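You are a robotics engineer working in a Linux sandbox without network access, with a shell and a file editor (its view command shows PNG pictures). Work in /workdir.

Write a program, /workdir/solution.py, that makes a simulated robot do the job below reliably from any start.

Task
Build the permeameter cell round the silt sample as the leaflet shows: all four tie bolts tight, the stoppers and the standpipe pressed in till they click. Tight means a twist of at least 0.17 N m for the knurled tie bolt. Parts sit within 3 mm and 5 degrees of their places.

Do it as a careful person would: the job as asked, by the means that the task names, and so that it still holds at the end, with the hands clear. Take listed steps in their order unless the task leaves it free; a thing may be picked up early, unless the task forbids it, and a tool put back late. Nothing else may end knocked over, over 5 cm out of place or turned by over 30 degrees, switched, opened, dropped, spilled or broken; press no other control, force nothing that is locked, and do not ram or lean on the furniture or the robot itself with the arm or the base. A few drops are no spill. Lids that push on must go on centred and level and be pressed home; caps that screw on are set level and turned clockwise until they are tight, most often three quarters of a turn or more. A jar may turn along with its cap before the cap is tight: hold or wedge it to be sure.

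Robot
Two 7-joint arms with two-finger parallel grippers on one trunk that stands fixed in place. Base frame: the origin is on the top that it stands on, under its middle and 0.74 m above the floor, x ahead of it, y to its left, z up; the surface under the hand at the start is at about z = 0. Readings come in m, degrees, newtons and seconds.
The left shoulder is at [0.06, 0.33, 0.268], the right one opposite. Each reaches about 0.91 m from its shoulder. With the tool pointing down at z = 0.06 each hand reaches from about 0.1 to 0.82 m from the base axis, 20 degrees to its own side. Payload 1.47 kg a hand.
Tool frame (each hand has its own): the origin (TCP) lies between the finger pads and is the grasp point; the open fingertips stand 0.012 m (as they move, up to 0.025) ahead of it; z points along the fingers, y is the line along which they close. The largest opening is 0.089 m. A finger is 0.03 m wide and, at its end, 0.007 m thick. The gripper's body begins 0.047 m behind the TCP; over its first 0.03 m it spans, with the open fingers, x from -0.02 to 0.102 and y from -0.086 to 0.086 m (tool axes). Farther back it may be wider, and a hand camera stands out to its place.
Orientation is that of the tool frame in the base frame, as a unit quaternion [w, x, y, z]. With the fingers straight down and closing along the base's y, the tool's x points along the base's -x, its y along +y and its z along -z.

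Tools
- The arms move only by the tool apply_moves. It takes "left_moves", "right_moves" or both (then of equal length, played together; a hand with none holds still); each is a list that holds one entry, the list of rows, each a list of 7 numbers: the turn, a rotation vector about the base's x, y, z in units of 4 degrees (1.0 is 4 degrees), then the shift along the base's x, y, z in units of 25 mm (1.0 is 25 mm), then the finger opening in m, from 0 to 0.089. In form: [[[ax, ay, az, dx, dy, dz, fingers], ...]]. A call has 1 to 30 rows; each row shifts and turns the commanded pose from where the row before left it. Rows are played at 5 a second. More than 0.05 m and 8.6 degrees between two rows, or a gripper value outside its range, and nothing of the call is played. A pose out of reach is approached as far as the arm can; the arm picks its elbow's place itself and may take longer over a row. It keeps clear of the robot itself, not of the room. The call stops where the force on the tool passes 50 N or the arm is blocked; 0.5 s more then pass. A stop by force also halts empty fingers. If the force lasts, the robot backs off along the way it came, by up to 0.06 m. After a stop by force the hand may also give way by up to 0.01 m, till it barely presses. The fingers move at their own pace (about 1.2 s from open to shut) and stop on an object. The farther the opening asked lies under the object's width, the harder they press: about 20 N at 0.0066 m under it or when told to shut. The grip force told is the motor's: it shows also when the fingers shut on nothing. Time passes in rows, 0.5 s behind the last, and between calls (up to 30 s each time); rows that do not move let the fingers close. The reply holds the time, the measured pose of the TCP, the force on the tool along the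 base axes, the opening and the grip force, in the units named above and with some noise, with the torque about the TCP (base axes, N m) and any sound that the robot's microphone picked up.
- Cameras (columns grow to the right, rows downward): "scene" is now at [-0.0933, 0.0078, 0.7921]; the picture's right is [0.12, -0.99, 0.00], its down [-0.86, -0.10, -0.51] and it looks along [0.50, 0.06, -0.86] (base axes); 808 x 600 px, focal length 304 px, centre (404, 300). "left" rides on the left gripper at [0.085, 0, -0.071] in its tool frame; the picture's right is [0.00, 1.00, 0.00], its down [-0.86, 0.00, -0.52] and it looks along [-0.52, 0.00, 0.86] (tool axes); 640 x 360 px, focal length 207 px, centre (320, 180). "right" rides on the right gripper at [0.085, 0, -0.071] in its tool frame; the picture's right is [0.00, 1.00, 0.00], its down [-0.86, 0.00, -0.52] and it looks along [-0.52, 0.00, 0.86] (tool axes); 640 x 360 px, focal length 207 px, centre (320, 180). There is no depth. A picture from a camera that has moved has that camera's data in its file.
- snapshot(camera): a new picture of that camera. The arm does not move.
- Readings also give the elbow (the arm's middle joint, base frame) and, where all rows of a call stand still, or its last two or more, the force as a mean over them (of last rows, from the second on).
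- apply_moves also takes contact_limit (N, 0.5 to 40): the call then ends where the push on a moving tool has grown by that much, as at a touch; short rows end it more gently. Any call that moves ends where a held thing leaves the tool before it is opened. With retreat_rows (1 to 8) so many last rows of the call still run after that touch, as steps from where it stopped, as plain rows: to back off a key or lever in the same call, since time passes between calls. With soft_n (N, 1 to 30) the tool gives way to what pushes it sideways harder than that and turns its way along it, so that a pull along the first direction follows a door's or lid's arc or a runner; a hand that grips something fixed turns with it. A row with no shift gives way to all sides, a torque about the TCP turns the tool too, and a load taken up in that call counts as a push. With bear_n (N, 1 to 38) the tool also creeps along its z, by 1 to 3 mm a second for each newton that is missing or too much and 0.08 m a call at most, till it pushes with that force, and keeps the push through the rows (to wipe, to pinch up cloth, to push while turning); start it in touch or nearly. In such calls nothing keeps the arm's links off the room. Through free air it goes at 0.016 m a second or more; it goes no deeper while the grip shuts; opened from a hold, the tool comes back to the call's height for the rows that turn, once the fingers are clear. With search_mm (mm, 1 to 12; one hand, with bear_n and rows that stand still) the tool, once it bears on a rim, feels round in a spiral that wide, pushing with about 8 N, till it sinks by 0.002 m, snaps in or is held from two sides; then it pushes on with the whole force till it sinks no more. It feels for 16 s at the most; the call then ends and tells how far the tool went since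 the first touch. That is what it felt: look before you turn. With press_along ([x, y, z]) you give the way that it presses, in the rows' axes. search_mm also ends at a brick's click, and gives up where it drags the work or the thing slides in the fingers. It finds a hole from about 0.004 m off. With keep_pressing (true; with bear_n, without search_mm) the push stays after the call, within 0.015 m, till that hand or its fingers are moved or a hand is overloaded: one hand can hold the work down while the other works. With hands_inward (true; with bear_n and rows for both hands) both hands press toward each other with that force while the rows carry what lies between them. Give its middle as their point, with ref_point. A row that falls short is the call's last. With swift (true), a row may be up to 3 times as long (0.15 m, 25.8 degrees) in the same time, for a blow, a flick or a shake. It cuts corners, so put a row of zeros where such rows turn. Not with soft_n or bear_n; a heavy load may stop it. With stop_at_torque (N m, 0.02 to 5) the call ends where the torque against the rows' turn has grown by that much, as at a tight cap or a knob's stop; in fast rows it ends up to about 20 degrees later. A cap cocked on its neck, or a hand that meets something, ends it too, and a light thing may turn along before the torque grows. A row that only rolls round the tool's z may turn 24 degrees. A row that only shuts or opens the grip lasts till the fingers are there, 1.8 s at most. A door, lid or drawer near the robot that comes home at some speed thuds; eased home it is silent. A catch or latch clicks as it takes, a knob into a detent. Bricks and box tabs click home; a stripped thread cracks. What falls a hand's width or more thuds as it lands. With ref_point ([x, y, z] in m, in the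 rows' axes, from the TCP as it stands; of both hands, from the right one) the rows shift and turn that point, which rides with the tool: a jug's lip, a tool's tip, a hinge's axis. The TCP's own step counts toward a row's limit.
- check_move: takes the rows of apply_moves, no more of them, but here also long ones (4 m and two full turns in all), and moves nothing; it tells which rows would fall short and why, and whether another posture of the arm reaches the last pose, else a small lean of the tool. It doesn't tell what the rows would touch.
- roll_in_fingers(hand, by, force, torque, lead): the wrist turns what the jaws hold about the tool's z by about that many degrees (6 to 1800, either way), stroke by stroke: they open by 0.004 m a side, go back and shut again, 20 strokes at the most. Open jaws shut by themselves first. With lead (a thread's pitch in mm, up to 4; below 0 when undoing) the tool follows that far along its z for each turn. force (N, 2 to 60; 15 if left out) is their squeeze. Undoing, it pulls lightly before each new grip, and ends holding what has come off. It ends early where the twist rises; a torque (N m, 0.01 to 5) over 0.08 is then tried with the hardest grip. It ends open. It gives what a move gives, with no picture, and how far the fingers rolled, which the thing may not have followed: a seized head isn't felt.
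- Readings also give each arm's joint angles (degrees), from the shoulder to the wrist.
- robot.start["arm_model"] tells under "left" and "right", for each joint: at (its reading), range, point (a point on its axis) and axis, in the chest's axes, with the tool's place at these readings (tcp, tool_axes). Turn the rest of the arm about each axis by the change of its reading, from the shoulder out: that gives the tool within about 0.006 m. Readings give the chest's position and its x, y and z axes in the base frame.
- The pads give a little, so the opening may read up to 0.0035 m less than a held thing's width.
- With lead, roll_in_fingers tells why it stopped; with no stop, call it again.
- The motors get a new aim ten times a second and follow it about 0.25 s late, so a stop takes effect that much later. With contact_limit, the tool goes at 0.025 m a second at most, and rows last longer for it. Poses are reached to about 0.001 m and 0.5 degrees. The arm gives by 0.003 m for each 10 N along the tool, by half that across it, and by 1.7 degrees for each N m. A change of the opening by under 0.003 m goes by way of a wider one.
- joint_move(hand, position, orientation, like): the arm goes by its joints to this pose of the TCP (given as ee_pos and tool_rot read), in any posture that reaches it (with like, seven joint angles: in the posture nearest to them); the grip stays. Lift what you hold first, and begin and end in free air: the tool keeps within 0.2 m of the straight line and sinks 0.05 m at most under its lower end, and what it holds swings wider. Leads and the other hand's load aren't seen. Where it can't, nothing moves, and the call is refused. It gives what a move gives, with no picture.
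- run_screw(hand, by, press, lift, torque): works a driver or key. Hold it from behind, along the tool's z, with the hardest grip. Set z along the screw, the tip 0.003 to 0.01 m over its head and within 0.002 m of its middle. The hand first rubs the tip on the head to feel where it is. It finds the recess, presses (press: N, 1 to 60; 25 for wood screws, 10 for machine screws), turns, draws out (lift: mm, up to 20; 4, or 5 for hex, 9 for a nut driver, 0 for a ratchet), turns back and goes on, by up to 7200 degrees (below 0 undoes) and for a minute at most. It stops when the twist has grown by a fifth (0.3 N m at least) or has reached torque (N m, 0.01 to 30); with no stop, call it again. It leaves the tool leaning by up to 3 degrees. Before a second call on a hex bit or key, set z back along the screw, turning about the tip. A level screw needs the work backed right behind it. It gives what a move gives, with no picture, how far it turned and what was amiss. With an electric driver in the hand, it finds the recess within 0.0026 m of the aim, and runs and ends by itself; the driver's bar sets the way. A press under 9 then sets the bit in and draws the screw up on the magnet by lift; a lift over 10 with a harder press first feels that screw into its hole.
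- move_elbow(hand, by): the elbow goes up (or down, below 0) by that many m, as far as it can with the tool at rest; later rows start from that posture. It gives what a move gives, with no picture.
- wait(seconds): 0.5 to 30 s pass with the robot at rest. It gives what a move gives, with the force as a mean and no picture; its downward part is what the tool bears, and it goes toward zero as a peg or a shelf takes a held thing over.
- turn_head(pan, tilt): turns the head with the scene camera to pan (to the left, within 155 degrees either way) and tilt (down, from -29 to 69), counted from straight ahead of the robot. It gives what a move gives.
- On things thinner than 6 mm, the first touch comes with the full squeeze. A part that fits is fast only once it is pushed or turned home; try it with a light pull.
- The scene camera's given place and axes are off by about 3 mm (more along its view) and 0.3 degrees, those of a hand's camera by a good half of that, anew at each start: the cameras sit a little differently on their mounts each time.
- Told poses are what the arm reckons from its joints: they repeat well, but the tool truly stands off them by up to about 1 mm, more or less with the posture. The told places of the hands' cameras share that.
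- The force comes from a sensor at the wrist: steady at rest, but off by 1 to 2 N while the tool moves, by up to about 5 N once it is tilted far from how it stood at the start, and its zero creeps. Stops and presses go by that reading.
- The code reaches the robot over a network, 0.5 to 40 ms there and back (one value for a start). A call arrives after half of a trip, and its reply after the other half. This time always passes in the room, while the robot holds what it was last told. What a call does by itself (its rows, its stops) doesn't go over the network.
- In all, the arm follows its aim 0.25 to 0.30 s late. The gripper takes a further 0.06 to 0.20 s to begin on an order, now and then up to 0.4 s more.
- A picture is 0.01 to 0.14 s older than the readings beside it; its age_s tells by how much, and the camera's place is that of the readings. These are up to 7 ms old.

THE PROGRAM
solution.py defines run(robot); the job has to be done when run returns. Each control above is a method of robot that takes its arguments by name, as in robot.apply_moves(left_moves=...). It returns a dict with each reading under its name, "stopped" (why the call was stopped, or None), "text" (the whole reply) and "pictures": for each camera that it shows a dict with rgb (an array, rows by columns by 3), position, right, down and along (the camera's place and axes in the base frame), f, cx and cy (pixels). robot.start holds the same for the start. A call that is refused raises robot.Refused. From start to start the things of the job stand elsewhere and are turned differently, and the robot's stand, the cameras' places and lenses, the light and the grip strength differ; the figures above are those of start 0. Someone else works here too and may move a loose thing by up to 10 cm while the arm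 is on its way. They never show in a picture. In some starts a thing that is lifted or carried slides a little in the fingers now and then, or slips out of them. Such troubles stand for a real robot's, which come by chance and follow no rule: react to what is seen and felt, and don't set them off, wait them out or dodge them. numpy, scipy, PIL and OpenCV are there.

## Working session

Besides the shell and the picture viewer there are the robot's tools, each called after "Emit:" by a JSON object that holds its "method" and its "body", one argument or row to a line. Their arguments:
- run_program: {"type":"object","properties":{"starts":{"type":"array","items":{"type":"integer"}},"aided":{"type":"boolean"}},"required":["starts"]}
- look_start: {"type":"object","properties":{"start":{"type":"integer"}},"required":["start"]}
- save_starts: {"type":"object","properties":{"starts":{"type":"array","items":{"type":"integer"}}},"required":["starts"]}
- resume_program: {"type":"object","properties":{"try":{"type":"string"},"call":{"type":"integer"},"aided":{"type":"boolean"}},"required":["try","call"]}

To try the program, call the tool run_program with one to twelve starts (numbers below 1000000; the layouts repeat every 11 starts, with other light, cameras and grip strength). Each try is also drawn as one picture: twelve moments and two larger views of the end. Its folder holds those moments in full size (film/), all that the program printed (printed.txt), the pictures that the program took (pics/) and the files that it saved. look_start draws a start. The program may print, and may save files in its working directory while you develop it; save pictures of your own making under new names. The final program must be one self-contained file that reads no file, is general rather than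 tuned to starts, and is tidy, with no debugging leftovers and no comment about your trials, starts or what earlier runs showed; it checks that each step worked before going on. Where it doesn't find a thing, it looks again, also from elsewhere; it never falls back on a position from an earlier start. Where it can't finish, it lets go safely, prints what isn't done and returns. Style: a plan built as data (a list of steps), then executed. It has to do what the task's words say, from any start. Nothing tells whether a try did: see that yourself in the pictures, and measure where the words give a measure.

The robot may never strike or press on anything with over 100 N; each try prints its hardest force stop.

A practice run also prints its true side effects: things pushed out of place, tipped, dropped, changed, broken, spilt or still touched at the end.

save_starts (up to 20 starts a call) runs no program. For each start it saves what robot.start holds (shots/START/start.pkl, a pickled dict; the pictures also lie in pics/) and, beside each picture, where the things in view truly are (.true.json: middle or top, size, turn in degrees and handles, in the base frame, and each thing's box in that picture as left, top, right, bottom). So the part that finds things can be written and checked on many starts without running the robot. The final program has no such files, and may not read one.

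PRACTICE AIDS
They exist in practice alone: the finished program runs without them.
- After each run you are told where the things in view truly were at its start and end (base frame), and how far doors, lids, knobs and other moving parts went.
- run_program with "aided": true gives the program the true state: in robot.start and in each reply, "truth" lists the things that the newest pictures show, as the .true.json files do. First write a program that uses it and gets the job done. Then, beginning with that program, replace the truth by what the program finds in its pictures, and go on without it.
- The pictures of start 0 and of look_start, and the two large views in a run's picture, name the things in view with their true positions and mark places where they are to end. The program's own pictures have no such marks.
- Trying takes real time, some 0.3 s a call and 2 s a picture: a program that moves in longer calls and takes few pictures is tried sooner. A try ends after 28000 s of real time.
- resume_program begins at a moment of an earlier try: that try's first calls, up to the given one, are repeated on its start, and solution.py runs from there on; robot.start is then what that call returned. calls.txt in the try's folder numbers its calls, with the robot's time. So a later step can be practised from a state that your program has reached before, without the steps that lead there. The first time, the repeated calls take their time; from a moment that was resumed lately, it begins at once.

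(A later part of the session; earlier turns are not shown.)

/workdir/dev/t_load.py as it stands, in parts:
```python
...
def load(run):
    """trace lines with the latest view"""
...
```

```bash
cd /workdir/dev; sed -n 1,380p p1_vision.py
```

```text
"""Builds the permeameter cell as its leaflet shows.

Lengths are in mm and angles in degrees; a pose is a 4 x 4 matrix in the robot's base frame.
A part's frame has its origin under the part's middle, z up.  A hand's frame is its tool
frame turned over, so that z points up the fingers and an upright part lies square in it.
"""
from collections import Counter
from dataclasses import dataclass, replace
from functools import lru_cache
from itertools import chain, combinations, cycle, islice
from typing import Callable

import cv2
import numpy as np
from scipy.ndimage import gaussian_filter1d, maximum_filter1d
from scipy.optimize import least_squares
from scipy.spatial.transform import Rotation


class Trouble(Exception):
    """Something did not go as it should."""


# ---------------------------------------------------------------- poses

def pose_at(x=0.0, y=0.0, z=0.0, yaw=0.0, lean_x=0.0, lean_y=0.0):
    pose = np.eye(4)
    turn = Rotation.from_rotvec([lean_x, lean_y, 0], degrees=True) * Rotation.from_euler("z", yaw, degrees=True)
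    pose[:3, :3], pose[:3, 3] = turn.as_matrix(), (x, y, z)
    return pose


def numbers_of(pose, near_yaw=0.0):
    """The six arguments of pose_at for a pose, with the yaw nearest to near_yaw."""
    axis = np.cross([0, 0, 1], pose[:3, 2])
    lean = axis / max(np.linalg.norm(axis), 1e-12) * tilt_of(pose)
    flat = Rotation.from_rotvec(-lean, degrees=True).as_matrix() @ pose[:3, :3]
    yaw = np.degrees(np.arctan2(flat[1, 0], flat[0, 0]))
    return np.array([*pose[:3, 3], near_yaw + wrap(yaw - near_yaw), *lean[:2]])


def tilt_of(pose):
    return np.degrees(np.arccos(np.clip(pose[2, 2], -1, 1)))


def yaw_of(pose):
    return numbers_of(pose)[3]


def wrap(angle, period=360.0):
    return (angle + period / 2) % period - period / 2


def apply(pose, points):
    return np.asarray(points, float) @ pose[:3, :3].T + pose[:3, 3]


def upward(pose, height):
    """The pose of a part that is the same upside down, told so that its axis does not point down."""
    return pose if pose[2, 2] >= 0 else pose @ pose_at(z=height, lean_x=180)


def apart(a, b):
    """Level distance between two poses."""
    return float(np.linalg.norm(a[:2, 3] - b[:2, 3]))


def facing(pose, other):
    """The pose of a plate, or the same turned end for end, whichever is more like the other."""
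    return pose @ pose_at(yaw=180) if pose[:3, 0] @ other[:3, 0] < 0 else pose


inverse = np.linalg.inv


# ---------------------------------------------------------------- shapes

# What grows across an outline toward the part's inside, as weights of red, green, blue and roughness.
WARM, LIGHT, DARK = (1, 0, -1, 0), (0.6, 0.6, 0.6, 0), (-0.6, -0.6, -0.6, 0)
TEAL, RED, ROUGH, ANY = (-0.7, 1.4, -0.7, 0), (1, -1, 0, 0), (0, 0, 0, 1), (0, 0, 0, 0)


def against(cue):
    return tuple(-c for c in cue)


def arc(centre, radius, cue, middle=0.0, half=180.0):
    """Outline samples, a row each: point, direction (the inside is on its left) and cue."""
    count = int(np.clip(np.radians(2 * half) * radius / 2.5, 6, 48))
    a = np.radians(middle + half * ((np.arange(count) + 0.5) / count * 2 - 1))
    out = np.stack([np.cos(a), np.sin(a), 0 * a], 1)
    return np.hstack([centre + radius * out, np.cross([0, 0, 1], out), np.tile(cue, (count, 1))])


def line(a, b, cue, spacing=4.0):
    a, b = np.array(a, float), np.array(b, float)
    length = np.linalg.norm(b - a)
    count = max(2, int(length / spacing))
    points = a + ((np.arange(count) + 0.5) / count)[:, None] * (b - a)
    return np.hstack([points, np.tile([*(b - a) / length, *cue], (count, 1))])


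def bearing(eye, x=0.0, y=0.0):
    return np.degrees(np.arctan2(eye[1] - y, eye[0] - x))


def flanks(eye, radius, low, high, cue, x=0.0, y=0.0):
    """The two straight sides of an upright cylinder as the eye sees them."""
    reach = np.hypot(eye[0] - x, eye[1] - y)
    if reach < 1.5 * radius:
        return []
    half, sides = np.degrees(np.arccos(radius / reach)), []
    for sign, heights in ((1, (low, high)), (-1, (high, low))):
        a = np.radians(bearing(eye, x, y) + sign * half)
        sides.append(line(*[(x + radius * np.cos(a), y + radius * np.sin(a), z) for z in heights], cue))
    return sides


def drum(eye, radius, low, high, cue, x=0.0, y=0.0):
    """The whole outline of a cylinder, for an eye that is over its lower end."""
    near, reach = bearing(eye, x, y), np.hypot(eye[0] - x, eye[1] - y)
    half = np.degrees(np.arccos(min(1.0, radius / max(reach, 1e-6))))
    edges = flanks(eye, radius, low, high, cue, x, y)
    if eye[2] > high:
        edges.append(arc((x, y, high), radius, cue, near + 180, 175 - half))
    elif half > 15:
        edges.append(arc((x, y, high), radius, cue, near, half - 5) * np.repeat([1, -1, 1], [3, 3, 4]))
    if half > 15:
        edges.append(arc((x, y, low), radius, cue, near, half - 5))
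    return edges


def bore(eye, radius, low, high, cue, x=0.0, y=0.0):
    """The opening that shows through a hole, if any does."""
    near = bearing(eye, x, y)
    overlap = np.hypot(eye[0] - x, eye[1] - y) * (high - low) / (eye[2] - low) / (2 * radius)
    if overlap > 0.9 or eye[2] < high:
        return []
    half = np.degrees(np.arccos(overlap)) - 8
    return [arc((x, y, high), radius, against(cue), near, half),
            arc((x, y, low), radius, against(cue), near + 180, half)]


def slab(eye, half_x, half_y, low, high, cue):
    """The outline of a plate: the lower edge of a side that faces the eye, else the upper one."""
    corners = np.array([(half_x, -half_y), (half_x, half_y), (-half_x, half_y), (-half_x, -half_y)])
    edges = []
    for a, b in zip(corners, np.roll(corners, -1, 0)):
        z = low if np.dot(eye[:2] - (a + b) / 2, a + b) > 0 else high
        edges.append(line((*a, z), (*b, z), cue))
    return edges


def spots(z, *radii):
    """Points on a level face, for a test of its colour."""
    a = np.radians(np.arange(0, 360, 30))
    return np.vstack([np.stack([r * np.cos(a), r * np.sin(a), z + 0 * a], 1) for r in radii])


@dataclass(frozen=True, eq=False)
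class Solid:
    """An upright cylinder (half_y is None) or a box, in the frame of a pose."""
    pose: np.ndarray
    low: float
    high: float
    half_x: float
    half_y: float = None

    @property
    def top(self):
        return self.pose[2, 3] + self.high

    def gap(self, points):
        """How far points lie outside; below zero inside."""
        p = apply(inverse(self.pose), points)
        if self.half_y is None:
            sides = [np.hypot(p[..., 0], p[..., 1]) - self.half_x]
        else:
            sides = [abs(p[..., 0]) - self.half_x, abs(p[..., 1]) - self.half_y]
        out = np.stack(sides + [np.maximum(self.low - p[..., 2], p[..., 2] - self.high)])
        return np.linalg.norm(np.maximum(out, 0), axis=0) + np.minimum(out.max(0), 0)

    def faces(self):
        """Points that cover its two ends."""
        spans = [np.linspace(-half, half, 2 + int(half / 6)) for half in (self.half_x, self.half_y or self.half_x)]
        return apply(self.pose, [(x, y, z) for x in spans[0] for y in spans[1] for z in (self.low, self.high)])

    def moved(self, pose):
        return Solid(pose @ self.pose, self.low, self.high, self.half_x, self.half_y)


def solid(low, high, half_x, half_y=None, x=0.0, y=0.0):
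    return Solid(pose_at(x, y), low, high, half_x, half_y)


# ---------------------------------------------------------------- the kit

CORNERS = [(46, 34), (-46, -34), (-46, 34), (46, -34)]      # crosswise, as bolts are tightened
PORT_PITCH = 24
TRAY_FLOOR = 4


@dataclass(frozen=True, eq=False)
class Part:
    name: str
    outline: Callable       # eye in the part's frame -> outline samples
    solids: tuple
    colour: str = None      # the class of colour that its face shows ...
    face: np.ndarray = None  # ... at these points
    stored_at: float = TRAY_FLOOR  # height of its origin in the tray
    width: float = 0.0      # between the fingers
    tips: float = 0.0       # height of the fingertips over its origin in a grip
    squeeze: float = 7.0    # how far under the width the fingers are told to shut
    room: float = 12.0      # how far over the width they open round it
    aside: float = 0.0      # how far off its axis the part is taken
    feeler: float = 4.0     # the opening at which the fingertips meet its top
    anywhere: Callable = None   # its outline in any posture and on any ground, where that is another
    reversible: bool = False    # whether it is the same upside down

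    @property
    def height(self):
        return max(s.high for s in self.solids)

    @property
    def radius(self):
        return max(np.hypot(s.half_x, s.half_y or 0) for s in self.solids)

    @property
    def astray(self):
        """The part as it shows out of its place."""
        return replace(self, outline=self.anywhere, colour=None) if self.anywhere else self

    def middle(self, pose):
        return apply(pose, (0, 0, self.height / 2))

    def resting(self, tilt, toward):
        """Its pose when it leans so far toward a bearing, with its middle over the origin and its foot on that level."""
        height = self.radius * np.sin(np.radians(tilt)) + self.height / 2 * np.cos(np.radians(tilt))
        return pose_at(z=height, yaw=toward) @ pose_at(lean_y=tilt) @ pose_at(z=-self.height / 2)

    def samples(self, eye):
        if self.reversible and eye[2] < self.height / 2:
            over = pose_at(z=self.height, lean_x=180)
            samples = self.samples(apply(over, eye))
            return np.hstack([apply(over, samples[:, :3]), samples[:, 3:6] @ over[:3, :3], samples[:, 6:]])
        return np.vstack(self.outline(eye))

    def body(self, pose):
        return [s.moved(pose) for s in self.solids]


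def base_outline(eye):
    return [edge for x, y in CORNERS for edge in drum(eye, 8.7, 20.5, 32.7, WARM, x, y)]


def ring_outline(eye):
    return [arc((0, 0, 55.7), 27, ANY)] + bore(eye, 22.8, 52, 55.7, against(WARM))


def ring_anywhere(eye):
    return drum(eye, 27, 0.3, 55.7, ANY) + bore(eye, 22.8, 52, 55.7, ANY)


def collar_outline(eye, cue=LIGHT):
    return drum(eye, 29.1, 0, 43.6, cue) + bore(eye, 23, 0, 43.6, cue)


def head_outline(eye):
    holes = [edge for x, y in CORNERS for edge in bore(eye, 5.6, 4.3, 14.4, TEAL, x, y)]
    return slab(eye, 57.4, 45.5, 4.3, 14.4, TEAL) + holes + [arc((k * PORT_PITCH, 0, 35.7), 7.1, WARM) for k in (-1, 0, 1)]


BASE = Part("base", base_outline, (solid(0, 20, 75, 58), solid(0, 18, 98, 8),
                                   *[solid(20, 33, 9, x=x, y=y) for x, y in CORNERS]), stored_at=0)
STONE = Part("porous stone", lambda eye: drum(eye, 22, 0.4, 12.3, WARM), (solid(0, 13, 22),),
             "stone", spots(13, 8, 17), width=44, tips=2.5, squeeze=5, feeler=30, reversible=True)
GASKET = Part("rubber gasket", lambda eye: drum(eye, 29.1, 0.4, 4.6, DARK) + bore(eye, 22.8, 0.4, 4.6, DARK),
              (solid(0, 5, 29),), "black", spots(5, 26), stored_at=12, width=11.7, tips=-3.5, squeeze=5,
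              room=7, aside=23.1, feeler=49, reversible=True)
RING = Part("sample ring", ring_outline, (solid(0, 56, 27),), "silt", spots(52, 6, 14), width=53.9, tips=26,
            feeler=46, anywhere=ring_anywhere, reversible=True)
SPRING = Part("cell spring", lambda eye: drum(eye, 16.7, 0.5, 33.3, LIGHT), (solid(0, 34, 17),),
              width=34.1, tips=8, squeeze=4, feeler=25, anywhere=lambda eye: drum(eye, 16.7, 0.5, 33.3, ROUGH),
              reversible=True)
COLLAR = Part("cell collar", collar_outline, (solid(0, 44, 29),), width=58, tips=16, feeler=48,
              anywhere=lambda eye: collar_outline(eye, ANY), reversible=True)
HEAD = Part("head plate", head_outline, (solid(4, 14.5, 58, 46), solid(14, 27, 31, 11), solid(27, 36, 31, 7)),
            width=22, tips=17.5)
BUSH = Part("bolt bush", lambda eye: drum(eye, 9.5, 6, 13, LIGHT) + [arc((0, 0, 12.3), 3.2, DARK)],
            (solid(0, 13, 9.5),), "white", spots(13, 7), stored_at=6, width=18.7, tips=6.7, squeeze=5)
BOLT = Part("tie bolt", lambda eye: drum(eye, 12.3, 135.5, 147.8, DARK),
            (solid(135, 148, 12.5), solid(127, 135, 7), solid(0, 127, 2.5)),
            "black", spots(148, 4, 9), width=24.9, tips=133)
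STOPPER = Part("stopper", lambda eye: drum(eye, 6.6, 9.3, 25, RED), (solid(0, 25, 6.5),),
               "red", spots(25, 3.5), stored_at=8, width=14.1, tips=11, room=8)
PIPE = Part("standpipe", lambda eye: drum(eye, 7.1, 9.2, 23.6, WARM) + flanks(eye, 6, 30, 100, ANY),
            (solid(0, 148, 7),), "warm", spots(17, 3), stored_at=8, width=12, tips=100)


# ---------------------------------------------------------------- pictures

class View:
    """A picture, white-balanced, with its camera; mount corrects the camera's told place."""

    def __init__(self, picture, mount=np.zeros(6), blocks=()):
        self.picture, self.blocks = picture, list(blocks)
        self.focal, self.centre = picture["f"], np.array([picture["cx"], picture["cy"]])
        self.set_mount(mount)
        rgb = np.asarray(picture["rgb"], np.float32)
        some = rgb[::4, ::4].reshape(-1, 3)
        pale = some[(np.ptp(some, axis=1) < 0.22 * some.max(1)) & (some.max(1) < 250) & (some.min(1) > 90)]
        cast = np.median(pale / pale.mean(1, keepdims=True), axis=0) if len(pale) > 50 else np.ones(3)
        grey, speck = rgb.mean(2), cv2.getStructuringElement(cv2.MORPH_ELLIPSE, (5, 5))
        roughness = cv2.morphologyEx(grey, cv2.MORPH_CLOSE, speck) - cv2.morphologyEx(grey, cv2.MORPH_OPEN, speck)
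        self.image = np.dstack([rgb / cast.astype(np.float32), np.minimum(1.5 * roughness, 50)])
        self.white = float(np.percentile(some.mean(1), 92))

    def set_mount(self, mount):
        told = np.array([self.picture[k] for k in ("right", "down", "along")], float)
        self.eye = 1000 * np.asarray(self.picture["position"], float) + mount[:3] @ told
        self.axes = Rotation.from_rotvec(mount[3:], degrees=True).as_matrix().T @ told

    def project(self, points):
        p = (points - self.eye) @ self.axes.T
        return p[..., :2] / np.maximum(p[..., 2:], 1.0) * self.focal + self.centre

    def on_level(self, pixels, z):
        """The points at height z that the pixels show; nan where they look upward."""
        flat = (np.asarray(pixels, float) - self.centre) / self.focal
        rays = np.concatenate([flat, np.ones_like(flat[..., :1])], -1) @ self.axes
        return self.eye + rays * (z - self.eye[2]) / np.where(rays[..., 2:] < -0.05, rays[..., 2:], np.nan)

    def read(self, pixels, image=None):
        image = self.image if image is None else image
        flat = pixels.reshape(-1, 2).astype(np.float32) - 0.5
        padded = np.pad(flat, ((0, -len(flat) % 1024), (0, 0))).reshape(-1, 1024, 2)
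        values = cv2.remap(image, padded, None, cv2.INTER_LINEAR, borderMode=cv2.BORDER_REPLICATE)
        return values.reshape(-1, *image.shape[2:])[:len(flat)].reshape(*pixels.shape[:-1], *image.shape[2:])

    def in_frame(self, pixels):
        return ((pixels > 3) & (pixels < np.array(self.image.shape[1::-1]) - 3)).all(-1)

    def sees(self, points, blocks=()):
        """Which points are in the picture and behind neither the fingers nor the given solids."""
        seen = self.in_frame(self.project(points))
        rays = self.eye - points
        rays /= np.linalg.norm(rays, axis=1, keepdims=True)
        way = points[:, None] + np.arange(2.0, np.linalg.norm(self.eye - points, axis=1).max() - 30, 3.0)[:, None] * rays[:, None]
        for block in [*self.blocks, *blocks]:
            seen &= block.gap(way).min(1, initial=np.inf) > 0.3
        return seen

    @lru_cache(64)
    def mask(self, colour):
        """The pixels of a class of colour."""
        r, g, b, _ = np.moveaxis(cv2.GaussianBlur(self.image, (0, 0), 1.5 if colour == "stone" else 0.6), 2, 0) + 2
        light, warmth = (r + g + b) / 3 / self.white, (r - b) / (r + b)
        tests = {
            "brass": lambda: (warmth > 0.2) & (g > 0.6 * r) & (g - b > 0.8 * (r - g)),
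            "warm": lambda: (warmth > 0.04) & (g > 0.6 * r),
            "stone": lambda: (warmth > 0.025) & (warmth < 0.22) & (light > 0.4),
            "silt": lambda: (warmth > 0.14) & (g > 0.55 * r) & (g - b < 1.4 * (r - g)) & (light < 0.75),
            "black": lambda: (light < 0.42) & (abs(warmth) < 0.17) & (abs(r - g) < 0.2 * g),
            "white": lambda: (light > 0.6) & (abs(warmth) < 0.12),
            "red": lambda: (r > 1.6 * g) & (r > 1.5 * b),
            "teal": lambda: (g > 1.45 * r) & (g > 0.85 * b),
            "blue": lambda: (warmth < -0.17) & (b > 1.2 * g),
        }
        return tests[colour]().astype(np.float32)

    @lru_cache(64)
    def trays(self):
        """The pixels within the outlines of the blue trays."""
        filled = np.zeros(self.image.shape[:2], np.float32)
        for contour in cv2.findContours(self.mask("blue").astype(np.uint8), cv2.RETR_EXTERNAL, cv2.CHAIN_APPROX_SIMPLE)[0]:
            if cv2.contourArea(contour) > 1500:
                cv2.fillConvexPoly(filled, cv2.convexHull(contour), 1.0)
        return filled

    def shows_colour(self, part, pose, blocks=()):
```

```bash
cd /workdir/dev; sed -n 380,691p p1_vision.py; cat x8.py; cat t_d.py t_tum.py
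```

```text
    def shows_colour(self, part, pose, blocks=()):
        """The share of the part's face that has its colour."""
        if part.colour is None:
            return 1.0
        points = apply(pose, part.face)
        points = points[self.sees(points, blocks)]
        return float(self.read(self.project(points), self.mask(part.colour)).mean()) if len(points) else 0.5

    def normals(self, points, directions):
        """The pixels of outline points, and the outline's outward normals there."""
        pixels = self.project(points)
        along = self.project(points + 0.1 * directions) - pixels
        along /= np.maximum(np.linalg.norm(along, axis=-1, keepdims=True), 1e-9)
        return pixels, np.stack([-along[..., 1], along[..., 0]], -1)

    def edges(self, pixels, normals, cues, window):
        """For each outline point: how far out along its normal an edge lies, and how strong it is."""
        steps = np.arange(-window - 2, window + 2.01, 0.25)
        sideways = normals[:, None, None, ::-1] * [1, -1] * np.array([-1.0, 0, 1])[:, None]
        strips = self.read(pixels[:, None, None] + steps[:, None, None] * normals[:, None, None] + sideways)
        slope = -4 * gaussian_filter1d(strips.mean(2), 2.0, axis=1, order=1)[:, 8:-8]
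        slope, steps = contrast(slope, cues[:, None]), steps[8:-8]
        best = np.clip(np.argmax(slope * np.exp(-0.5 * (steps / window) ** 2), 1), 1, len(steps) - 2)
        before, peak, after = (slope[np.arange(len(best)), best + k] for k in (-1, 0, 1))
        nudge = np.clip(0.5 * (before - after) / np.minimum(before - 2 * peak + after, -1e-6), -1, 1)
        return steps[best] + 0.25 * nudge, peak

    @lru_cache(12)
    def edge_maps(self, cue, spread):
        """For each of 16 ways that an outline may face: how much of an edge of that kind is near each pixel."""
        soft = cv2.GaussianBlur(self.image, (0, 0), 1.0)
        by_row, by_column = np.gradient(-2.5 * soft, axis=(0, 1))
        steps = [contrast(np.float32(np.cos(a)) * by_column + np.float32(np.sin(a)) * by_row, np.float32(cue))
                 for a in np.arange(16) * np.pi / 8]
        steps = np.maximum(steps - (not any(cue)) * 1.5 * np.roll(steps, 4, 0), 0)
        maps = np.array([cv2.dilate(step / (step + 6), np.ones((spread, spread))) for step in steps], np.float32)
        maps[:, [0, -1]] = maps[:, :, [0, -1]] = 0.2
        return maps

    def agreement(self, points, directions, cues, blur=0.8):
        """How well outline points (..., n, 3) lie on edges of their kind, from -1 to 1 for each."""
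        pixels, normals = self.normals(points, directions)
        soft = cv2.GaussianBlur(self.image, (0, 0), blur)
        step = contrast(self.read(pixels - blur * normals, soft) - self.read(pixels + blur * normals, soft), cues)
        return step / (abs(step) + 8) * self.in_frame(pixels)


def contrast(change, cues):
    return np.where(cues.any(-1), (change * cues).sum(-1), np.linalg.norm(change[..., :3], axis=-1))


# ---------------------------------------------------------------- finding and fitting

ON_LEVEL = (20, 20, 0.15, 0, 0, 0)      # spreads, as the arguments of pose_at: a round part that stands
TURNING = (20, 20, 0.15, 20, 0, 0)      # a plate that lies flat
IN_HAND = (2, 0.5, 2, 0, 0, 2)          # a part between the fingers


@dataclass
class Fit:
    pose: np.ndarray
    match: float            # the share of the visible outline that lies on an edge
    seen: float             # the share of the outline that is visible


def match_outline(view, part, pose, window, blocks=()):
    """The part's visible outline points, with the edge pixel, normal and weight found for each."""
    samples = part.samples(apply(inverse(pose), view.eye))
    seen = view.sees(apply(pose, samples[:, :3]), blocks)
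    samples = samples[seen]
    if len(samples) < 6:
        return None
    pixels, normals = view.normals(apply(pose, samples[:, :3]), samples[:, 3:6] @ pose[:3, :3].T)
    offset, strength = view.edges(pixels, normals, samples[:, 6:], window)
    weight = np.clip((strength - 1.5) / 4, 0, 1)
    return samples[:, :3], pixels + offset[:, None] * normals, normals, weight, seen.mean()


def misses(view, pose, matches):
    points, pixels, normals = matches[:3]
    return ((view.project(apply(pose, points)) - pixels) * normals).sum(1)


def fit(views, part, guess, spread, blocks=(), windows=(3.0, 2.0, 1.5), pivot=0.0):
    """Moves a guessed pose till the part's outline lies on the pictures' edges.

    spread is how far each of the six numbers may be off, in the guess's frame and about a
    point that lies pivot up the part's axis.
    """
    spread = np.array(spread, float)
    free, change = np.flatnonzero(spread), np.zeros(6)

    def posed(numbers):
        return guess @ pose_at(z=pivot) @ pose_at(*numbers) @ pose_at(z=-pivot)

    def missed(numbers):
        return np.concatenate([misses(view, posed(numbers), m) for view, m in matches])

    for window in windows:
        matches = [(view, m) for view in views if (m := match_outline(view, part, posed(change), window, blocks))]
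        if not matches:
            return Fit(guess, 0.0, 0.0)
        miss, strength = missed(change), np.concatenate([m[3] for _, m in matches])
        slopes = np.stack([missed(change + 0.1 * np.eye(6)[k]) - miss for k in free], 1) / 0.1
        step, prior = np.zeros(len(free)), (0.8 / spread[free]) ** 2
        for scale in np.geomspace(window, 0.4, 6):
            weight = strength / (1 + ((miss + slopes @ step) / scale) ** 2)
            step = -np.linalg.solve(slopes.T @ (weight[:, None] * slopes) + np.diag(prior),
                                    slopes.T @ (weight * miss) + prior * change[free])
        change[free] += step
    match = np.mean(strength * (abs(miss + slopes @ step) < 0.9))
    return Fit(posed(change), float(match), sum(m[4] for _, m in matches) / len(views))


def slide_of(view, part, pose):
    """How far below a pose a held part shows."""
    fits = [fit([view], part, pose @ pose_at(z=-down), (0.25, 0.25, 1.5, 0, 0, 0), windows=(2.0, 1.5)) for down in (0, 3, 6, 9)]
    best = max(fits, key=lambda f: f.match + 0.13 * (f is fits[0]))
    return -(inverse(pose) @ best.pose)[2, 3]


def find_round(view, part, places, most=6):
    """Which of some places a round part may stand at, as fits, best first."""
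    places = places[view.in_frame(view.project(places + [0, 0, part.height / 2]))]
    share = np.ones(len(places))
    if part.colour and len(places):
        mask = view.mask(part.colour)
        places = places[view.read(view.project(places[:, None] + part.face[::4]), mask).mean(1) > 0.45]
        if len(places):
            share = view.read(view.project(places[:, None] + part.face), mask).mean(1)
    if not len(places):
        return []
    score, to_eye = np.zeros(len(places)), view.eye - places
    distance = np.hypot(to_eye[:, 0], to_eye[:, 1])
    band = (distance // 25).astype(int)
    for k in np.unique(band):
        these = band == k
        samples = part.samples((25 * k + 12.5, 0, to_eye[0, 2]))[::2]
        ahead = to_eye[these] * [1, 1, 0] / np.maximum(distance[these, None], 1e-6)
        axes = np.stack([ahead, np.cross([0, 0, 1], ahead), np.tile([0, 0, 1.0], (len(ahead), 1))], 1)
        score[these] = view.agreement(places[these, None] + samples[:, :3] @ axes, samples[:, 3:6] @ axes,
                                      samples[:, 6:]).mean(1) * share[these]
    fits = []
    while len(fits) < most and score.max() > 0.12:
        place = places[np.argmax(score)]
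        score[np.linalg.norm(places - place, axis=1) < 1.2 * part.radius] = 0
        fits.append(fit([view], part, pose_at(*place), ON_LEVEL, windows=(2.0, 1.5)))
    return sorted(fits, key=lambda f: -f.match)


def votes(view, part, posture, places, spread):
    """How well a part shows in a posture, shifted to each of some places that lie close together."""
    pose, origins = pose_at(*places.mean(0)) @ posture, np.float32((places - view.eye) @ view.axes.T)

    def pixels_of(points):
        p = origins[:, None] + np.float32(apply(posture, points) @ view.axes.T)
        scale = float(view.focal) / np.maximum(p[..., 2], 1)
        return [np.clip(p[..., k] * scale + float(view.centre[k]), 0, view.image.shape[1 - k] - 1).astype(int) for k in (1, 0)]

    samples = part.samples(apply(inverse(pose), view.eye))[::2]
    normals, cue = view.normals(apply(pose, samples[:, :3]), samples[:, 3:6] @ pose[:3, :3].T)[1], samples[0, 6:]
    ways = np.round(np.arctan2(normals[:, 1], normals[:, 0]) * 8 / np.pi).astype(int) + 8 * (samples[:, 6:] != cue).any(1)
    score = view.edge_maps(tuple(cue), spread)[ways % 16, *pixels_of(samples[:, :3])].mean(1)
    return score * (0.4 + 0.6 * view.mask(part.colour)[*pixels_of(part.face)].mean(1)) if part.colour else score


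def likely_postures(views, part, places, most=10):
    """The poses, resting on one of some places, that a round part most looks to be in."""
    tiles = places[:, :2] // 90 @ [1, 1000]
    postures = [part.resting(tilt, toward) for tilt, step in ((0, 360), (15, 60), (30, 36), (45, 30), (68, 30), (90, 15))
                for toward in range(0, 180 if tilt == 90 and part.reversible else 360, step)]
    scores = np.zeros((len(postures), len(places)))
    for tile in np.unique(tiles):
        scores[:, tiles == tile] = [sum(votes(v, part, p, places[tiles == tile], 3) for v in views) for p in postures]
    middles, axes = places + np.array([part.middle(p) for p in postures])[:, None], np.array(postures)[:, :3, 2]
    for _ in range(most if len(places) else 0):
        best = np.unravel_index(scores.argmax(), scores.shape)
        near, alike = np.linalg.norm(middles - middles[best], axis=2) < 12, abs(axes @ axes[best[0]]) > 0.9
        scores *= np.where(near, 0.93 * ~alike[:, None], 1)
        yield pose_at(*places[best[1]]) @ postures[best[0]]


def clearness(views, part, pose):
    return np.mean([votes(view, part, pose, np.zeros((1, 3)), 1) for view in views])


def find_astray(views, part, places, known):
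    """Where a part is, whether it stands, leans or lies: pairs of score and pose, best first."""
    if part is HEAD:
        poses = [fit(views, part, found.pose, (8, 8, 8, 5, 12, 12), known, (8.0, 6.0, 4.0, 3.0, 2.0, 1.5), 10).pose
                 for view in views for z in (TRAY_FLOOR, 25) for found in find_head(view, z)]
    else:
        poses = [fit(views, part.astray, guess, (4, 4, 4, 0, 12, 12), known, (3.0, 2.5, 2.0, 1.5), part.height / 2).pose
                 for guess in likely_postures(views, part.astray, places)]
    hits = [(clearness(views, part.astray, pose), upward(pose, part.height) if part.reversible else pose) for pose in poses]
    return sorted(hits, key=lambda hit: -hit[0])


def levelled(views, part, pose, known):
    """The pose in which a part stands on the bench or in its tray, where that fits about as well as the given one."""
    top = apply(pose, (0, 0, part.height))
    level = min((0, TRAY_FLOOR, part.stored_at), key=lambda z: abs(z + part.height - top[2]) - 0.7 * (z == part.stored_at))
    spread = TURNING if part is HEAD else ON_LEVEL
    found = fit(views, part.astray, pose_at(*top[:2], level, yaw_of(pose)), spread, known).pose
    standing = pose_at(*found[:2, 3], level, yaw_of(found))
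    scores = [clearness(views, part.astray, p) for p in (standing, pose)]
    note("levelled", scores, level, top, tilt_of(pose))
    return standing if scores[0] > scores[1] - 0.05 else pose


def grid(around, reach, heights, step):
    span = np.arange(-reach, reach + step / 2, step)
    return np.stack(np.meshgrid(around[0] + span, around[1] + span, list(heights)), -1).reshape(-1, 3)


def blobs(view, colour, z, least_area):
    """The outlines, on the level z, of the patches of a colour that are at least so large."""
    contours, _ = cv2.findContours(view.mask(colour).astype(np.uint8), cv2.RETR_EXTERNAL, cv2.CHAIN_APPROX_NONE)
    outlines = [view.on_level(c[:, 0] + 0.5, z)[:, :2].astype(np.float32) for c in contours]
    return [o for o in outlines if np.isfinite(o).all() and cv2.contourArea(o) >= least_area]


def find_base(view, blocks=()):
    """The base, told by its four brass sockets; None if it does not show."""
    centres = [o.mean(0) for o in blobs(view, "brass", 27, 60) if cv2.contourArea(o) < 900]
    guesses = []
    for a, b in combinations(centres, 2):
        if abs(np.linalg.norm(b - a) - 2 * np.hypot(*CORNERS[0])) < 8:
            for x, y in CORNERS[1:3]:
                guess = pose_at(*(a + b) / 2, 0, bearing(b - a) - bearing((x, y)))
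                sockets = apply(guess, [(*c, 0) for c in CORNERS])[:, None, :2]
                if (np.linalg.norm(sockets - np.array(centres), axis=2).min(1) < 8).sum() >= 3:
                    guesses.append(guess)
    best = max((fit([view], BASE, g, TURNING, blocks, (4.0, 2.5, 1.5)) for g in guesses), key=lambda f: f.match, default=None)
    return best if best and best.match > 0.5 else None


def find_head(view, z):
    """The head plate, told by its colour, as fits, best first."""
    fits = []
    for outline in blobs(view, "teal", z + 16, 5000):
        centre, sides, turn = cv2.minAreaRect(outline)
        if max(sides) < 170:
            guess = pose_at(*centre, z, turn + (90 if sides[0] < sides[1] else 0))
            fits.append(fit([view], HEAD, guess, TURNING, windows=(8.0, 5.0, 3.0, 2.0, 1.5)))
    return sorted(fits, key=lambda f: -f.match)


def calibrate(views):
    """The camera's mount and the base's pose that agree best with views of the base from several sides."""
    fits = [find_base(view) for view in views]
    if not all(fits):
        raise Trouble("the base does not show in every view")
    first = fits[0].pose
    poses = [fit([v], BASE, facing(f.pose, first), (20, 20, 5, 20, 0, 0)).pose for v, f in zip(views, fits)]
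    matches = [match_outline(v, BASE, pose, 1.5) for v, pose in zip(views, poses)]
    spread = np.array([2, 2, 4, 0.2, 0.2, 0.2])

    def residuals(x):
        for view in views:
            view.set_mount(x[:6])
        pose = pose_at(x[6], x[7], 0, x[8])
        return np.concatenate([misses(v, pose, m) * m[3] for v, m in zip(views, matches)] + [2.0 * x[:6] / spread])

    best = least_squares(residuals, np.r_[np.zeros(6), first[:2, 3], yaw_of(first)], loss="soft_l1", f_scale=0.5).x
    base = pose_at(best[6], best[7], 0, best[8])
    if np.median(abs(residuals(best))) > 0.5 or any(apart(fit([v], BASE, base, TURNING).pose, base) > 1 for v in views):
        raise Trouble("the views of the base do not agree")
    return best[:6], base


def evidence(views, part, pose, blocks):
    """How well the views bear out a part at a pose, from 0 to 1, and its pose by their mean."""
    scores, weights, places = [], [], []
    for view in views:
        found = fit([view], part, pose, (2, 2, 0.15, 2 * (part is HEAD), 0, 0), blocks, (2.0, 1.5))
        if found.seen > 0.3:
            scores.append(found.match * (apart(found.pose, pose) < 5) * view.shows_colour(part, found.pose, blocks))
            weights.append(found.seen / np.linalg.norm(view.eye - pose[:3, 3]) ** 2)
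            places.append(found.pose[:2, 3])
    if not np.any(scores):
        return 0.0, pose
    mean = np.average(places, axis=0, weights=np.multiply(weights, scores))
    return np.average(scores, weights=weights) * min(1.0, 0.5 + 0.25 * len(scores)), pose_at(*mean, pose[2, 3], yaw_of(pose))


def search(views, part, heights, around, reach, known, in_tray=False):
    """Where, within reach of a point and clear of the known solids, the views show a part.

    Returns pairs of score and pose, best first.
    """
    places = grid(around, reach, [TRAY_FLOOR], 1.5)
    if in_tray:
        for view in views:
            pixels = view.project(places)
            places = places[(view.read(pixels, view.trays()) > 0.5) | ~view.in_frame(pixels)]
    guesses = []
    for z in heights:
        free = places * [1, 1, 0]
        for other in known:
            if other.top > z + 2:
                free = free[other.gap(free + [0, 0, other.top]) > part.radius / 2]
        for view in views:
            for found in find_head(view, z) if part is HEAD else find_round(view, part, free + [0, 0, z]):
                pose = pose_at(*found.pose[:2, 3], z, yaw_of(found.pose))
                if found.match > 0.3 and all(np.linalg.norm(pose - g) > 1.5 for g in guesses):
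                    guesses.append(pose)
    found = []
    for score, pose in sorted((evidence(views, part, g, known) for g in guesses), key=lambda e: -e[0]):
        if all(apart(pose, other) > 1.5 * part.radius for _, other in found):
            found.append((score, pose))
    return found

def run(robot):
    spy=_SPY[0]=Spy(robot); job=Job(spy)
    rng=np.random.default_rng(int(abs(robot.start['left_joint angles'][0]*1000+np.asarray(robot.start['pictures']['scene']['rgb']).sum()))%2**31)
    try:
        job.prepare(None); job.survey()
        arm=job.use('left'); b=job.bench.base[:3,3]
        def J(tag): note('J',tag,arm.reply['time_s'],arm.reading('joint angles'),1000*arm.reading('elbow'),numbers_of(arm.pose,arm.aim[3])-arm.aim)
        job.travel(arm,np.array([b[0],b[1]-50,200,arm.home_yaw,0,0]),floor=160); J('there')
        half=rng.choice([90,110,130,150]); note('half',half)
        for k in range(2):
            for s in (1,-1): arm.move(np.array([*arm.aim[:3],arm.mid_wrist+s*half,0,0])); J('stroke')
        arm.move(np.array([*arm.aim[:3],arm.mid_wrist,0,0])); J('mid')
        arm.reply=spy.move_elbow(hand='left',by=0.2); J('elbow up'); note(arm.reply['text'][-200:].replace('\n','|'))
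        arm.take_stock(); arm.move(shifted(arm.aim,z=5)); J('after')
        parts=[STONE,GASKET,RING,STONE,SPRING,COLLAR]; names={STONE:'stone',GASKET:'gasket',RING:'ring',SPRING:'spring',COLLAR:'collar'}
        for part in parts:
            try:
                job.todo=[]; job.fetch(part); arm=job.load.arm; load=job.load
                floor=rng.choice([18,18,70,100]); goal=np.array([b[0],b[1],100-load.pose[2,3],arm.aim[3],0,0])
                pts=np.vstack([hand_shell(arm.opening),*[s.underside() for s in part.body(load.pose)]])
                rows=[r for g in job.bench.way(arm.aim,goal,pts,floor) for r in arm.rows_to(g)]
                k=rng.integers(2,len(rows)-2)
                for r in rows[k:]: r[6]=(part.width+12)/1000
                arm.opening=part.width+12; arm.play(rows); arm.take_stock(); job.load=None
                arm.play(arm.rows_at_rest(5)); mid=(arm.aim[:2]+load.thing.pose[:2,3])/2
                note('DROPPED',part.name,floor,k,len(rows),mid)
                arm.move(shifted(arm.aim,z=60),shifted(arm.aim,z=61),opening=89)
                job.look_round(mid); T=[t for t in spy.log[-1][3]['truth']+spy.log[-3][3]['truth']+spy.log[-5][3]['truth'] if names[part] in t['name']]
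                T=[t for t in T if all(np.linalg.norm(1000*np.array(t['centre'][:2])-o.pose[:2,3])>8 for o in job.bench.lying(part)+[d for d in job.bench.loose if getattr(d,'was',None) is part])]
                if not T: note('LOST'); continue
                t=T[0]; c=1000*np.array(t['centre']); note('TRUE',t); print(part.name,floor,c.round(),t['tilt'])
                if c[0]>330 and c[2]>0:
                    arm=job.use('right')
                    for turn in (-75,0,75): job.look_at(arm,c,190,arm.home_yaw+turn)
                note('LOOKED')
                d=Thing(Part('junk',None,(solid(0,1000*t['foot_top_z'][1],30),)),pose_at(*c[:2])); d.was=part; job.bench.loose.append(d)
            except (Trouble,robot.Refused) as e:
                print(part.name,e); job.recover(); job.load=None
    finally: spy.dump()
import pickle,sys,time
exec(open('p1_vision.py').read()+open('p2_arm.py').read())
np.set_printoptions(precision=2,suppress=True,linewidth=160)
PARTS={p.name:p for p in (STONE,GASKET,RING,SPRING,COLLAR,HEAD,BUSH,BOLT,STOPPER,PIPE,BASE)}
def mk(s):
    v=View(s['picture'],blocks=[Solid(*b) for b in s['blocks']]); v.eye,v.axes,v.truth=s['eye'],s['axes'],s['truth']; return v
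def note(*a): LAST[:]=a
LAST=[]
def cases(f='drops.pkl'):
    for d in pickle.load(open(f,'rb')):
        d['part']=PARTS[d['part']]; d['c']=1000*np.array(d['true']['centre']); d['tilt']=d['true']['tilt']
        yield d
def known_of(d,views):
    S=BASE.body(d['base']); seen=[]
    for v in views:
        for t in v.truth:
            c=1000*np.array(t['centre'])
            if np.linalg.norm(c-d['c'])<4 or 'base' in t['name'] or any(np.linalg.norm(c-s)<3 for s in seen): continue
            seen.append(c); lo,hi=1000*np.array(t['foot_top_z']); S.append(Solid(pose_at(*c[:2]),max(lo,0),min(hi,c[2]+500*t['size'][2]),500*min(t['size'][:2])))
    return S
from t_d import *
def free(pl,known,part):
    pl=pl[pl[:,0]>290]
    for s in known: pl=pl[s.gap(pl+[0,0,min(part.height/2,8)])>(2 if s.half_y else 4)]
    return pl
T=lambda p:min(tilt_of(p),180-tilt_of(p))
def rep(H,d):
    part=d['part']; e=[np.linalg.norm(part.middle(p)-d['c']) for _,p in H]; r=[k for k,x in enumerate(e) if x<10]; w=[k for k,x in enumerate(e) if x>=20]
    return (f"rank {r[0]} s {H[r[0]][0]:.2f} err {e[r[0]]:.1f} tilt {T(H[r[0]][1]):2.0f}" if r else 'MISSED')+(f" false {H[w[0]][0]:.2f} {part.middle(H[w[0]][1]).round()}" if w else '')
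if __name__=='__main__':
  for d in cases():
    part=d['part']
    if len(sys.argv)>1 and not any(a in part.name for a in sys.argv[1:]): continue
    V=[mk(s) for s in d['far']]; K=known_of(d,V); t0=time.time()
    b=grid(d['base'][:3,3],75,[22],3); pl=np.vstack([free(grid(d['mid'],171,{2,max(2,part.stored_at-2)},3),K,part),b[K[0].gap(b-[0,0,5])<0]])
    H=find_astray(V,part,pl,K); t1=time.time()-t0; s=rep(H,d)
    if d['near']:
        V=[mk(s) for s in d['near']]; c=d['c']+[3,-2,2]; t0=time.time()
        H=find_astray(V,part,grid(c,9,np.arange(max(0,c[2]-part.height/2-24),c[2]-part.height/2+8,3),3),K,6); s+=' || '+rep(H,d)+f' {time.time()-t0:.1f}s'
    print(d['run'][-2:],part.name[-6:],d['c'],min(d['tilt'],180-d['tilt']),'|',s,f'{t1:.0f}s',flush=True)
```

```bash
cd /workdir/dev; cat t_post.py t_load.py; ls ../; ls ../tries 2>/dev/null | tail -30; python3 - <<'E'
import pickle,glob
f=sorted(glob.glob('../*/019*/**/log.pkl',recursive=True)); print(f[:3])
E
```

```text
import pickle,sys,numpy as np
np.set_printoptions(precision=0,suppress=True,linewidth=200)
run,side,every=sys.argv[1],sys.argv[2],int(sys.argv[3])
D=pickle.load(open(f'../runs/{run}/log.pkl','rb')); k=0
lo,hi=(int(sys.argv[4]),int(sys.argv[5])) if len(sys.argv)>4 else (0,9999)
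print('start',D['start'][side+'_joint angles'],D['start'][side+'_elbow'])
for n,name,kw,r in D['log']:
    if name=='apply_moves' and side+'_moves' in kw and len(kw[side+'_moves'][0])>7 and lo<=n<=hi:
        k+=1
        if k%every==0 or r['stopped'] and 'force' not in r['stopped']: print(n,1000*np.array(r[side+'_ee_pos']),np.array(r[side+'_joint angles']),'elbow',1000*np.array(r[side+'_elbow']),(r['stopped'] or '')[25:75])
from t_bundle import *
import re
PARTS={p.name:p for p in (STONE,GASKET,RING,SPRING,COLLAR,HEAD,BUSH,BOLT,STOPPER,PIPE,BASE)}
def nums(s): return np.array([float(x) for x in re.findall(r'-?\d+\.?\d*(?:e-?\d+)?',s.replace('float64',''))])
def load(run):
    """trace lines with the latest view"""
    T=open(f'../runs/{run}/trace.txt').read().split('\n'); V={}
    D=pickle.load(open(f'../runs/{run}/log.pkl','rb')); truth={n:r.get('truth') for n,_,_,r in D['log']}
    for side in ('left','right'):
        m=[l for l in T if 'calibrated '+side in l]
        for v in views(run,side):
            if m: v.set_mount(nums(m[-1])[:6])
            v.truth=truth[v.n]; v.side=side; V[v.n]=v
    v=None
    for l in T:
        if ' snap ' in l: v=V.get(int(l.split()[0]))
        if l.strip().startswith('#'): yield l.strip()[2:],v
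dev
pics
runs
shots
solution.py
start0
['../runs/019_start22/log.pkl', '../runs/019_start23/log.pkl', '../runs/019_start29/log.pkl']
```

```bash
cd /workdir/dev; ls ../runs | tail -28 | tr '\n' ' '; echo; python3 t_post.py 019_start22 left 5 | head -40; python3 t_post.py 019_start29 right 6 | head -30; python3 - <<'E'
import pickle
D=pickle.load(open('../runs/019_start22/log.pkl','rb'))
print(D['start']['arm_model']['left']); print([k for k in D['start']])
E
```

```text
017_start18 017_start19 017_start20 017_start21 018_start22 018_start23 018_start27 018_start28 019_start22 019_start23 019_start29 019_start30 019_start31 019_start32 019_start33 019_start34 019_start35 019_start36 019_start37 019_start38 020_start30 020_start33 020_start35 020_start36 020_start38 020_start39 020_start40 020_start42 
start [48.9, -23.9, -13.5, 116.4, -5.4, 86.9, -143.1] [0.0221, 0.3921, 0.5569]
16 [559. 152. 220.] [ 15.  12.   5. 104.  -1.  64.  20.] elbow [166. 297. 544.] 
171 [494.  97.  92.] [ 14.  16.  15. 122.  -6.  43.  40.] elbow [181. 286. 537.] 
211 [ 462. -141.  191.] [ 35.  32.  20.  80. -12.  69. 109.] elbow [212. 201. 489.] 
244 [436. -54. 188.] [ 22.  17.  27. 105.  -8.  61.  59.] elbow [171. 261. 535.] and): the force on the tool changed by as much as 
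250 [436. -54. 183.] [  -4.   26.   58.  104.  -25.   64. -148.] elbow [216. 297. 519.] 
275 [479. 243. 330.] [-81.  37. 116. 109. -33.  89.  40.] elbow [131. 480. 515.] 
start [62.1, -23.9, -23.6, 121.9, -9.5, 80.3, -138.0] [0.0431, -0.4059, 0.5549]
23 [ 560. -277.  220.] [ 40.   8. -35. 110.   5.  63.   2.] elbow [ 144. -300.  552.] 
36 [ 469. -104.  110.] [ 48.  10. -20. 127.   5.  44. -20.] elbow [ 138. -269.  549.] hand): the held thing left the tool; the commanded
41 [ 502. -174.  221.] [ 44.   0. -24. 118.   0.  62.  19.] elbow [ 111. -311.  561.] 
60 [424. -38.  67.] [ 39.  14.  -0. 129.   0.  37. -21.] elbow [ 155. -253.  540.] 
123 [ 581. -389.   85.] [  3.  21. -10. 115.   5.  44. -17.] elbow [ 215. -331.  522.] 
172 [ 348. -320.   96.] [  8. -23.  -7. 163.  -4.  40.  -3.] elbow [  -5. -345.  558.] 
179 [ 354. -293.  191.] [  9. -33.  -2. 153.  -1.  60.   0.] elbow [ -52. -351.  543.] and): the held thing left the tool; the commanded 
192 [ 347. -300.  127.] [ 19. -29. -14. 161.  -9.  47. -62.] elbow [ -26. -374.  550.] 
{'at': [48.95, -23.89, -13.48, 116.44, -5.41, 86.87, -143.08], 'range': [[-175.0, 175.0], [-116.0, 118.0], [-175.0, 175.0], [-3.0, 181.0], [-175.0, 175.0], [-95.0, 178.0], [-175.0, 175.0]], 'point': [[0.06, 0.33, 0.0], [0.06, 0.33, 0.0], [-0.0179, 0.4195, 0.2679], [0.022, 0.3923, 0.2886], [0.3033, 0.1904, 0.347], [0.3033, 0.1904, 0.347], [0.3641, 0.1448, 0.25]], 'axis': [[0.0, 0.0, -1.0], [0.7541, 0.6567, 0.0], [0.2659, -0.3054, -0.9143], [0.5934, 0.7994, -0.0944], [-0.7987, 0.5993, 0.0545], [0.6002, 0.7999, -0.0002], [0.0, 0.0003, 1.0]], 'slides': [False, False, False, False, False, False, False], 'tcp': [0.3641, 0.1447, 0.1002], 'tool_axes': [[-1.0, -0.0007, 0.0], [-0.0007, 1.0, -0.0003], [0.0, -0.0003, -1.0]]}
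['stopped', 'text', 'time_s', 'left_ee_pos', 'left_tool_rot', 'left_force', 'left_wrist_torque', 'left_gripper_width', 'left_gripper_force', 'left_joint angles', 'left_elbow', 'right_ee_pos', 'right_tool_rot', 'right_force', 'right_wrist_torque', 'right_gripper_width', 'right_gripper_force', 'right_joint angles', 'right_elbow', 'chest position', 'chest axes', 'head pan, tilt', 'truth', 'pictures', 'arm_model']
```

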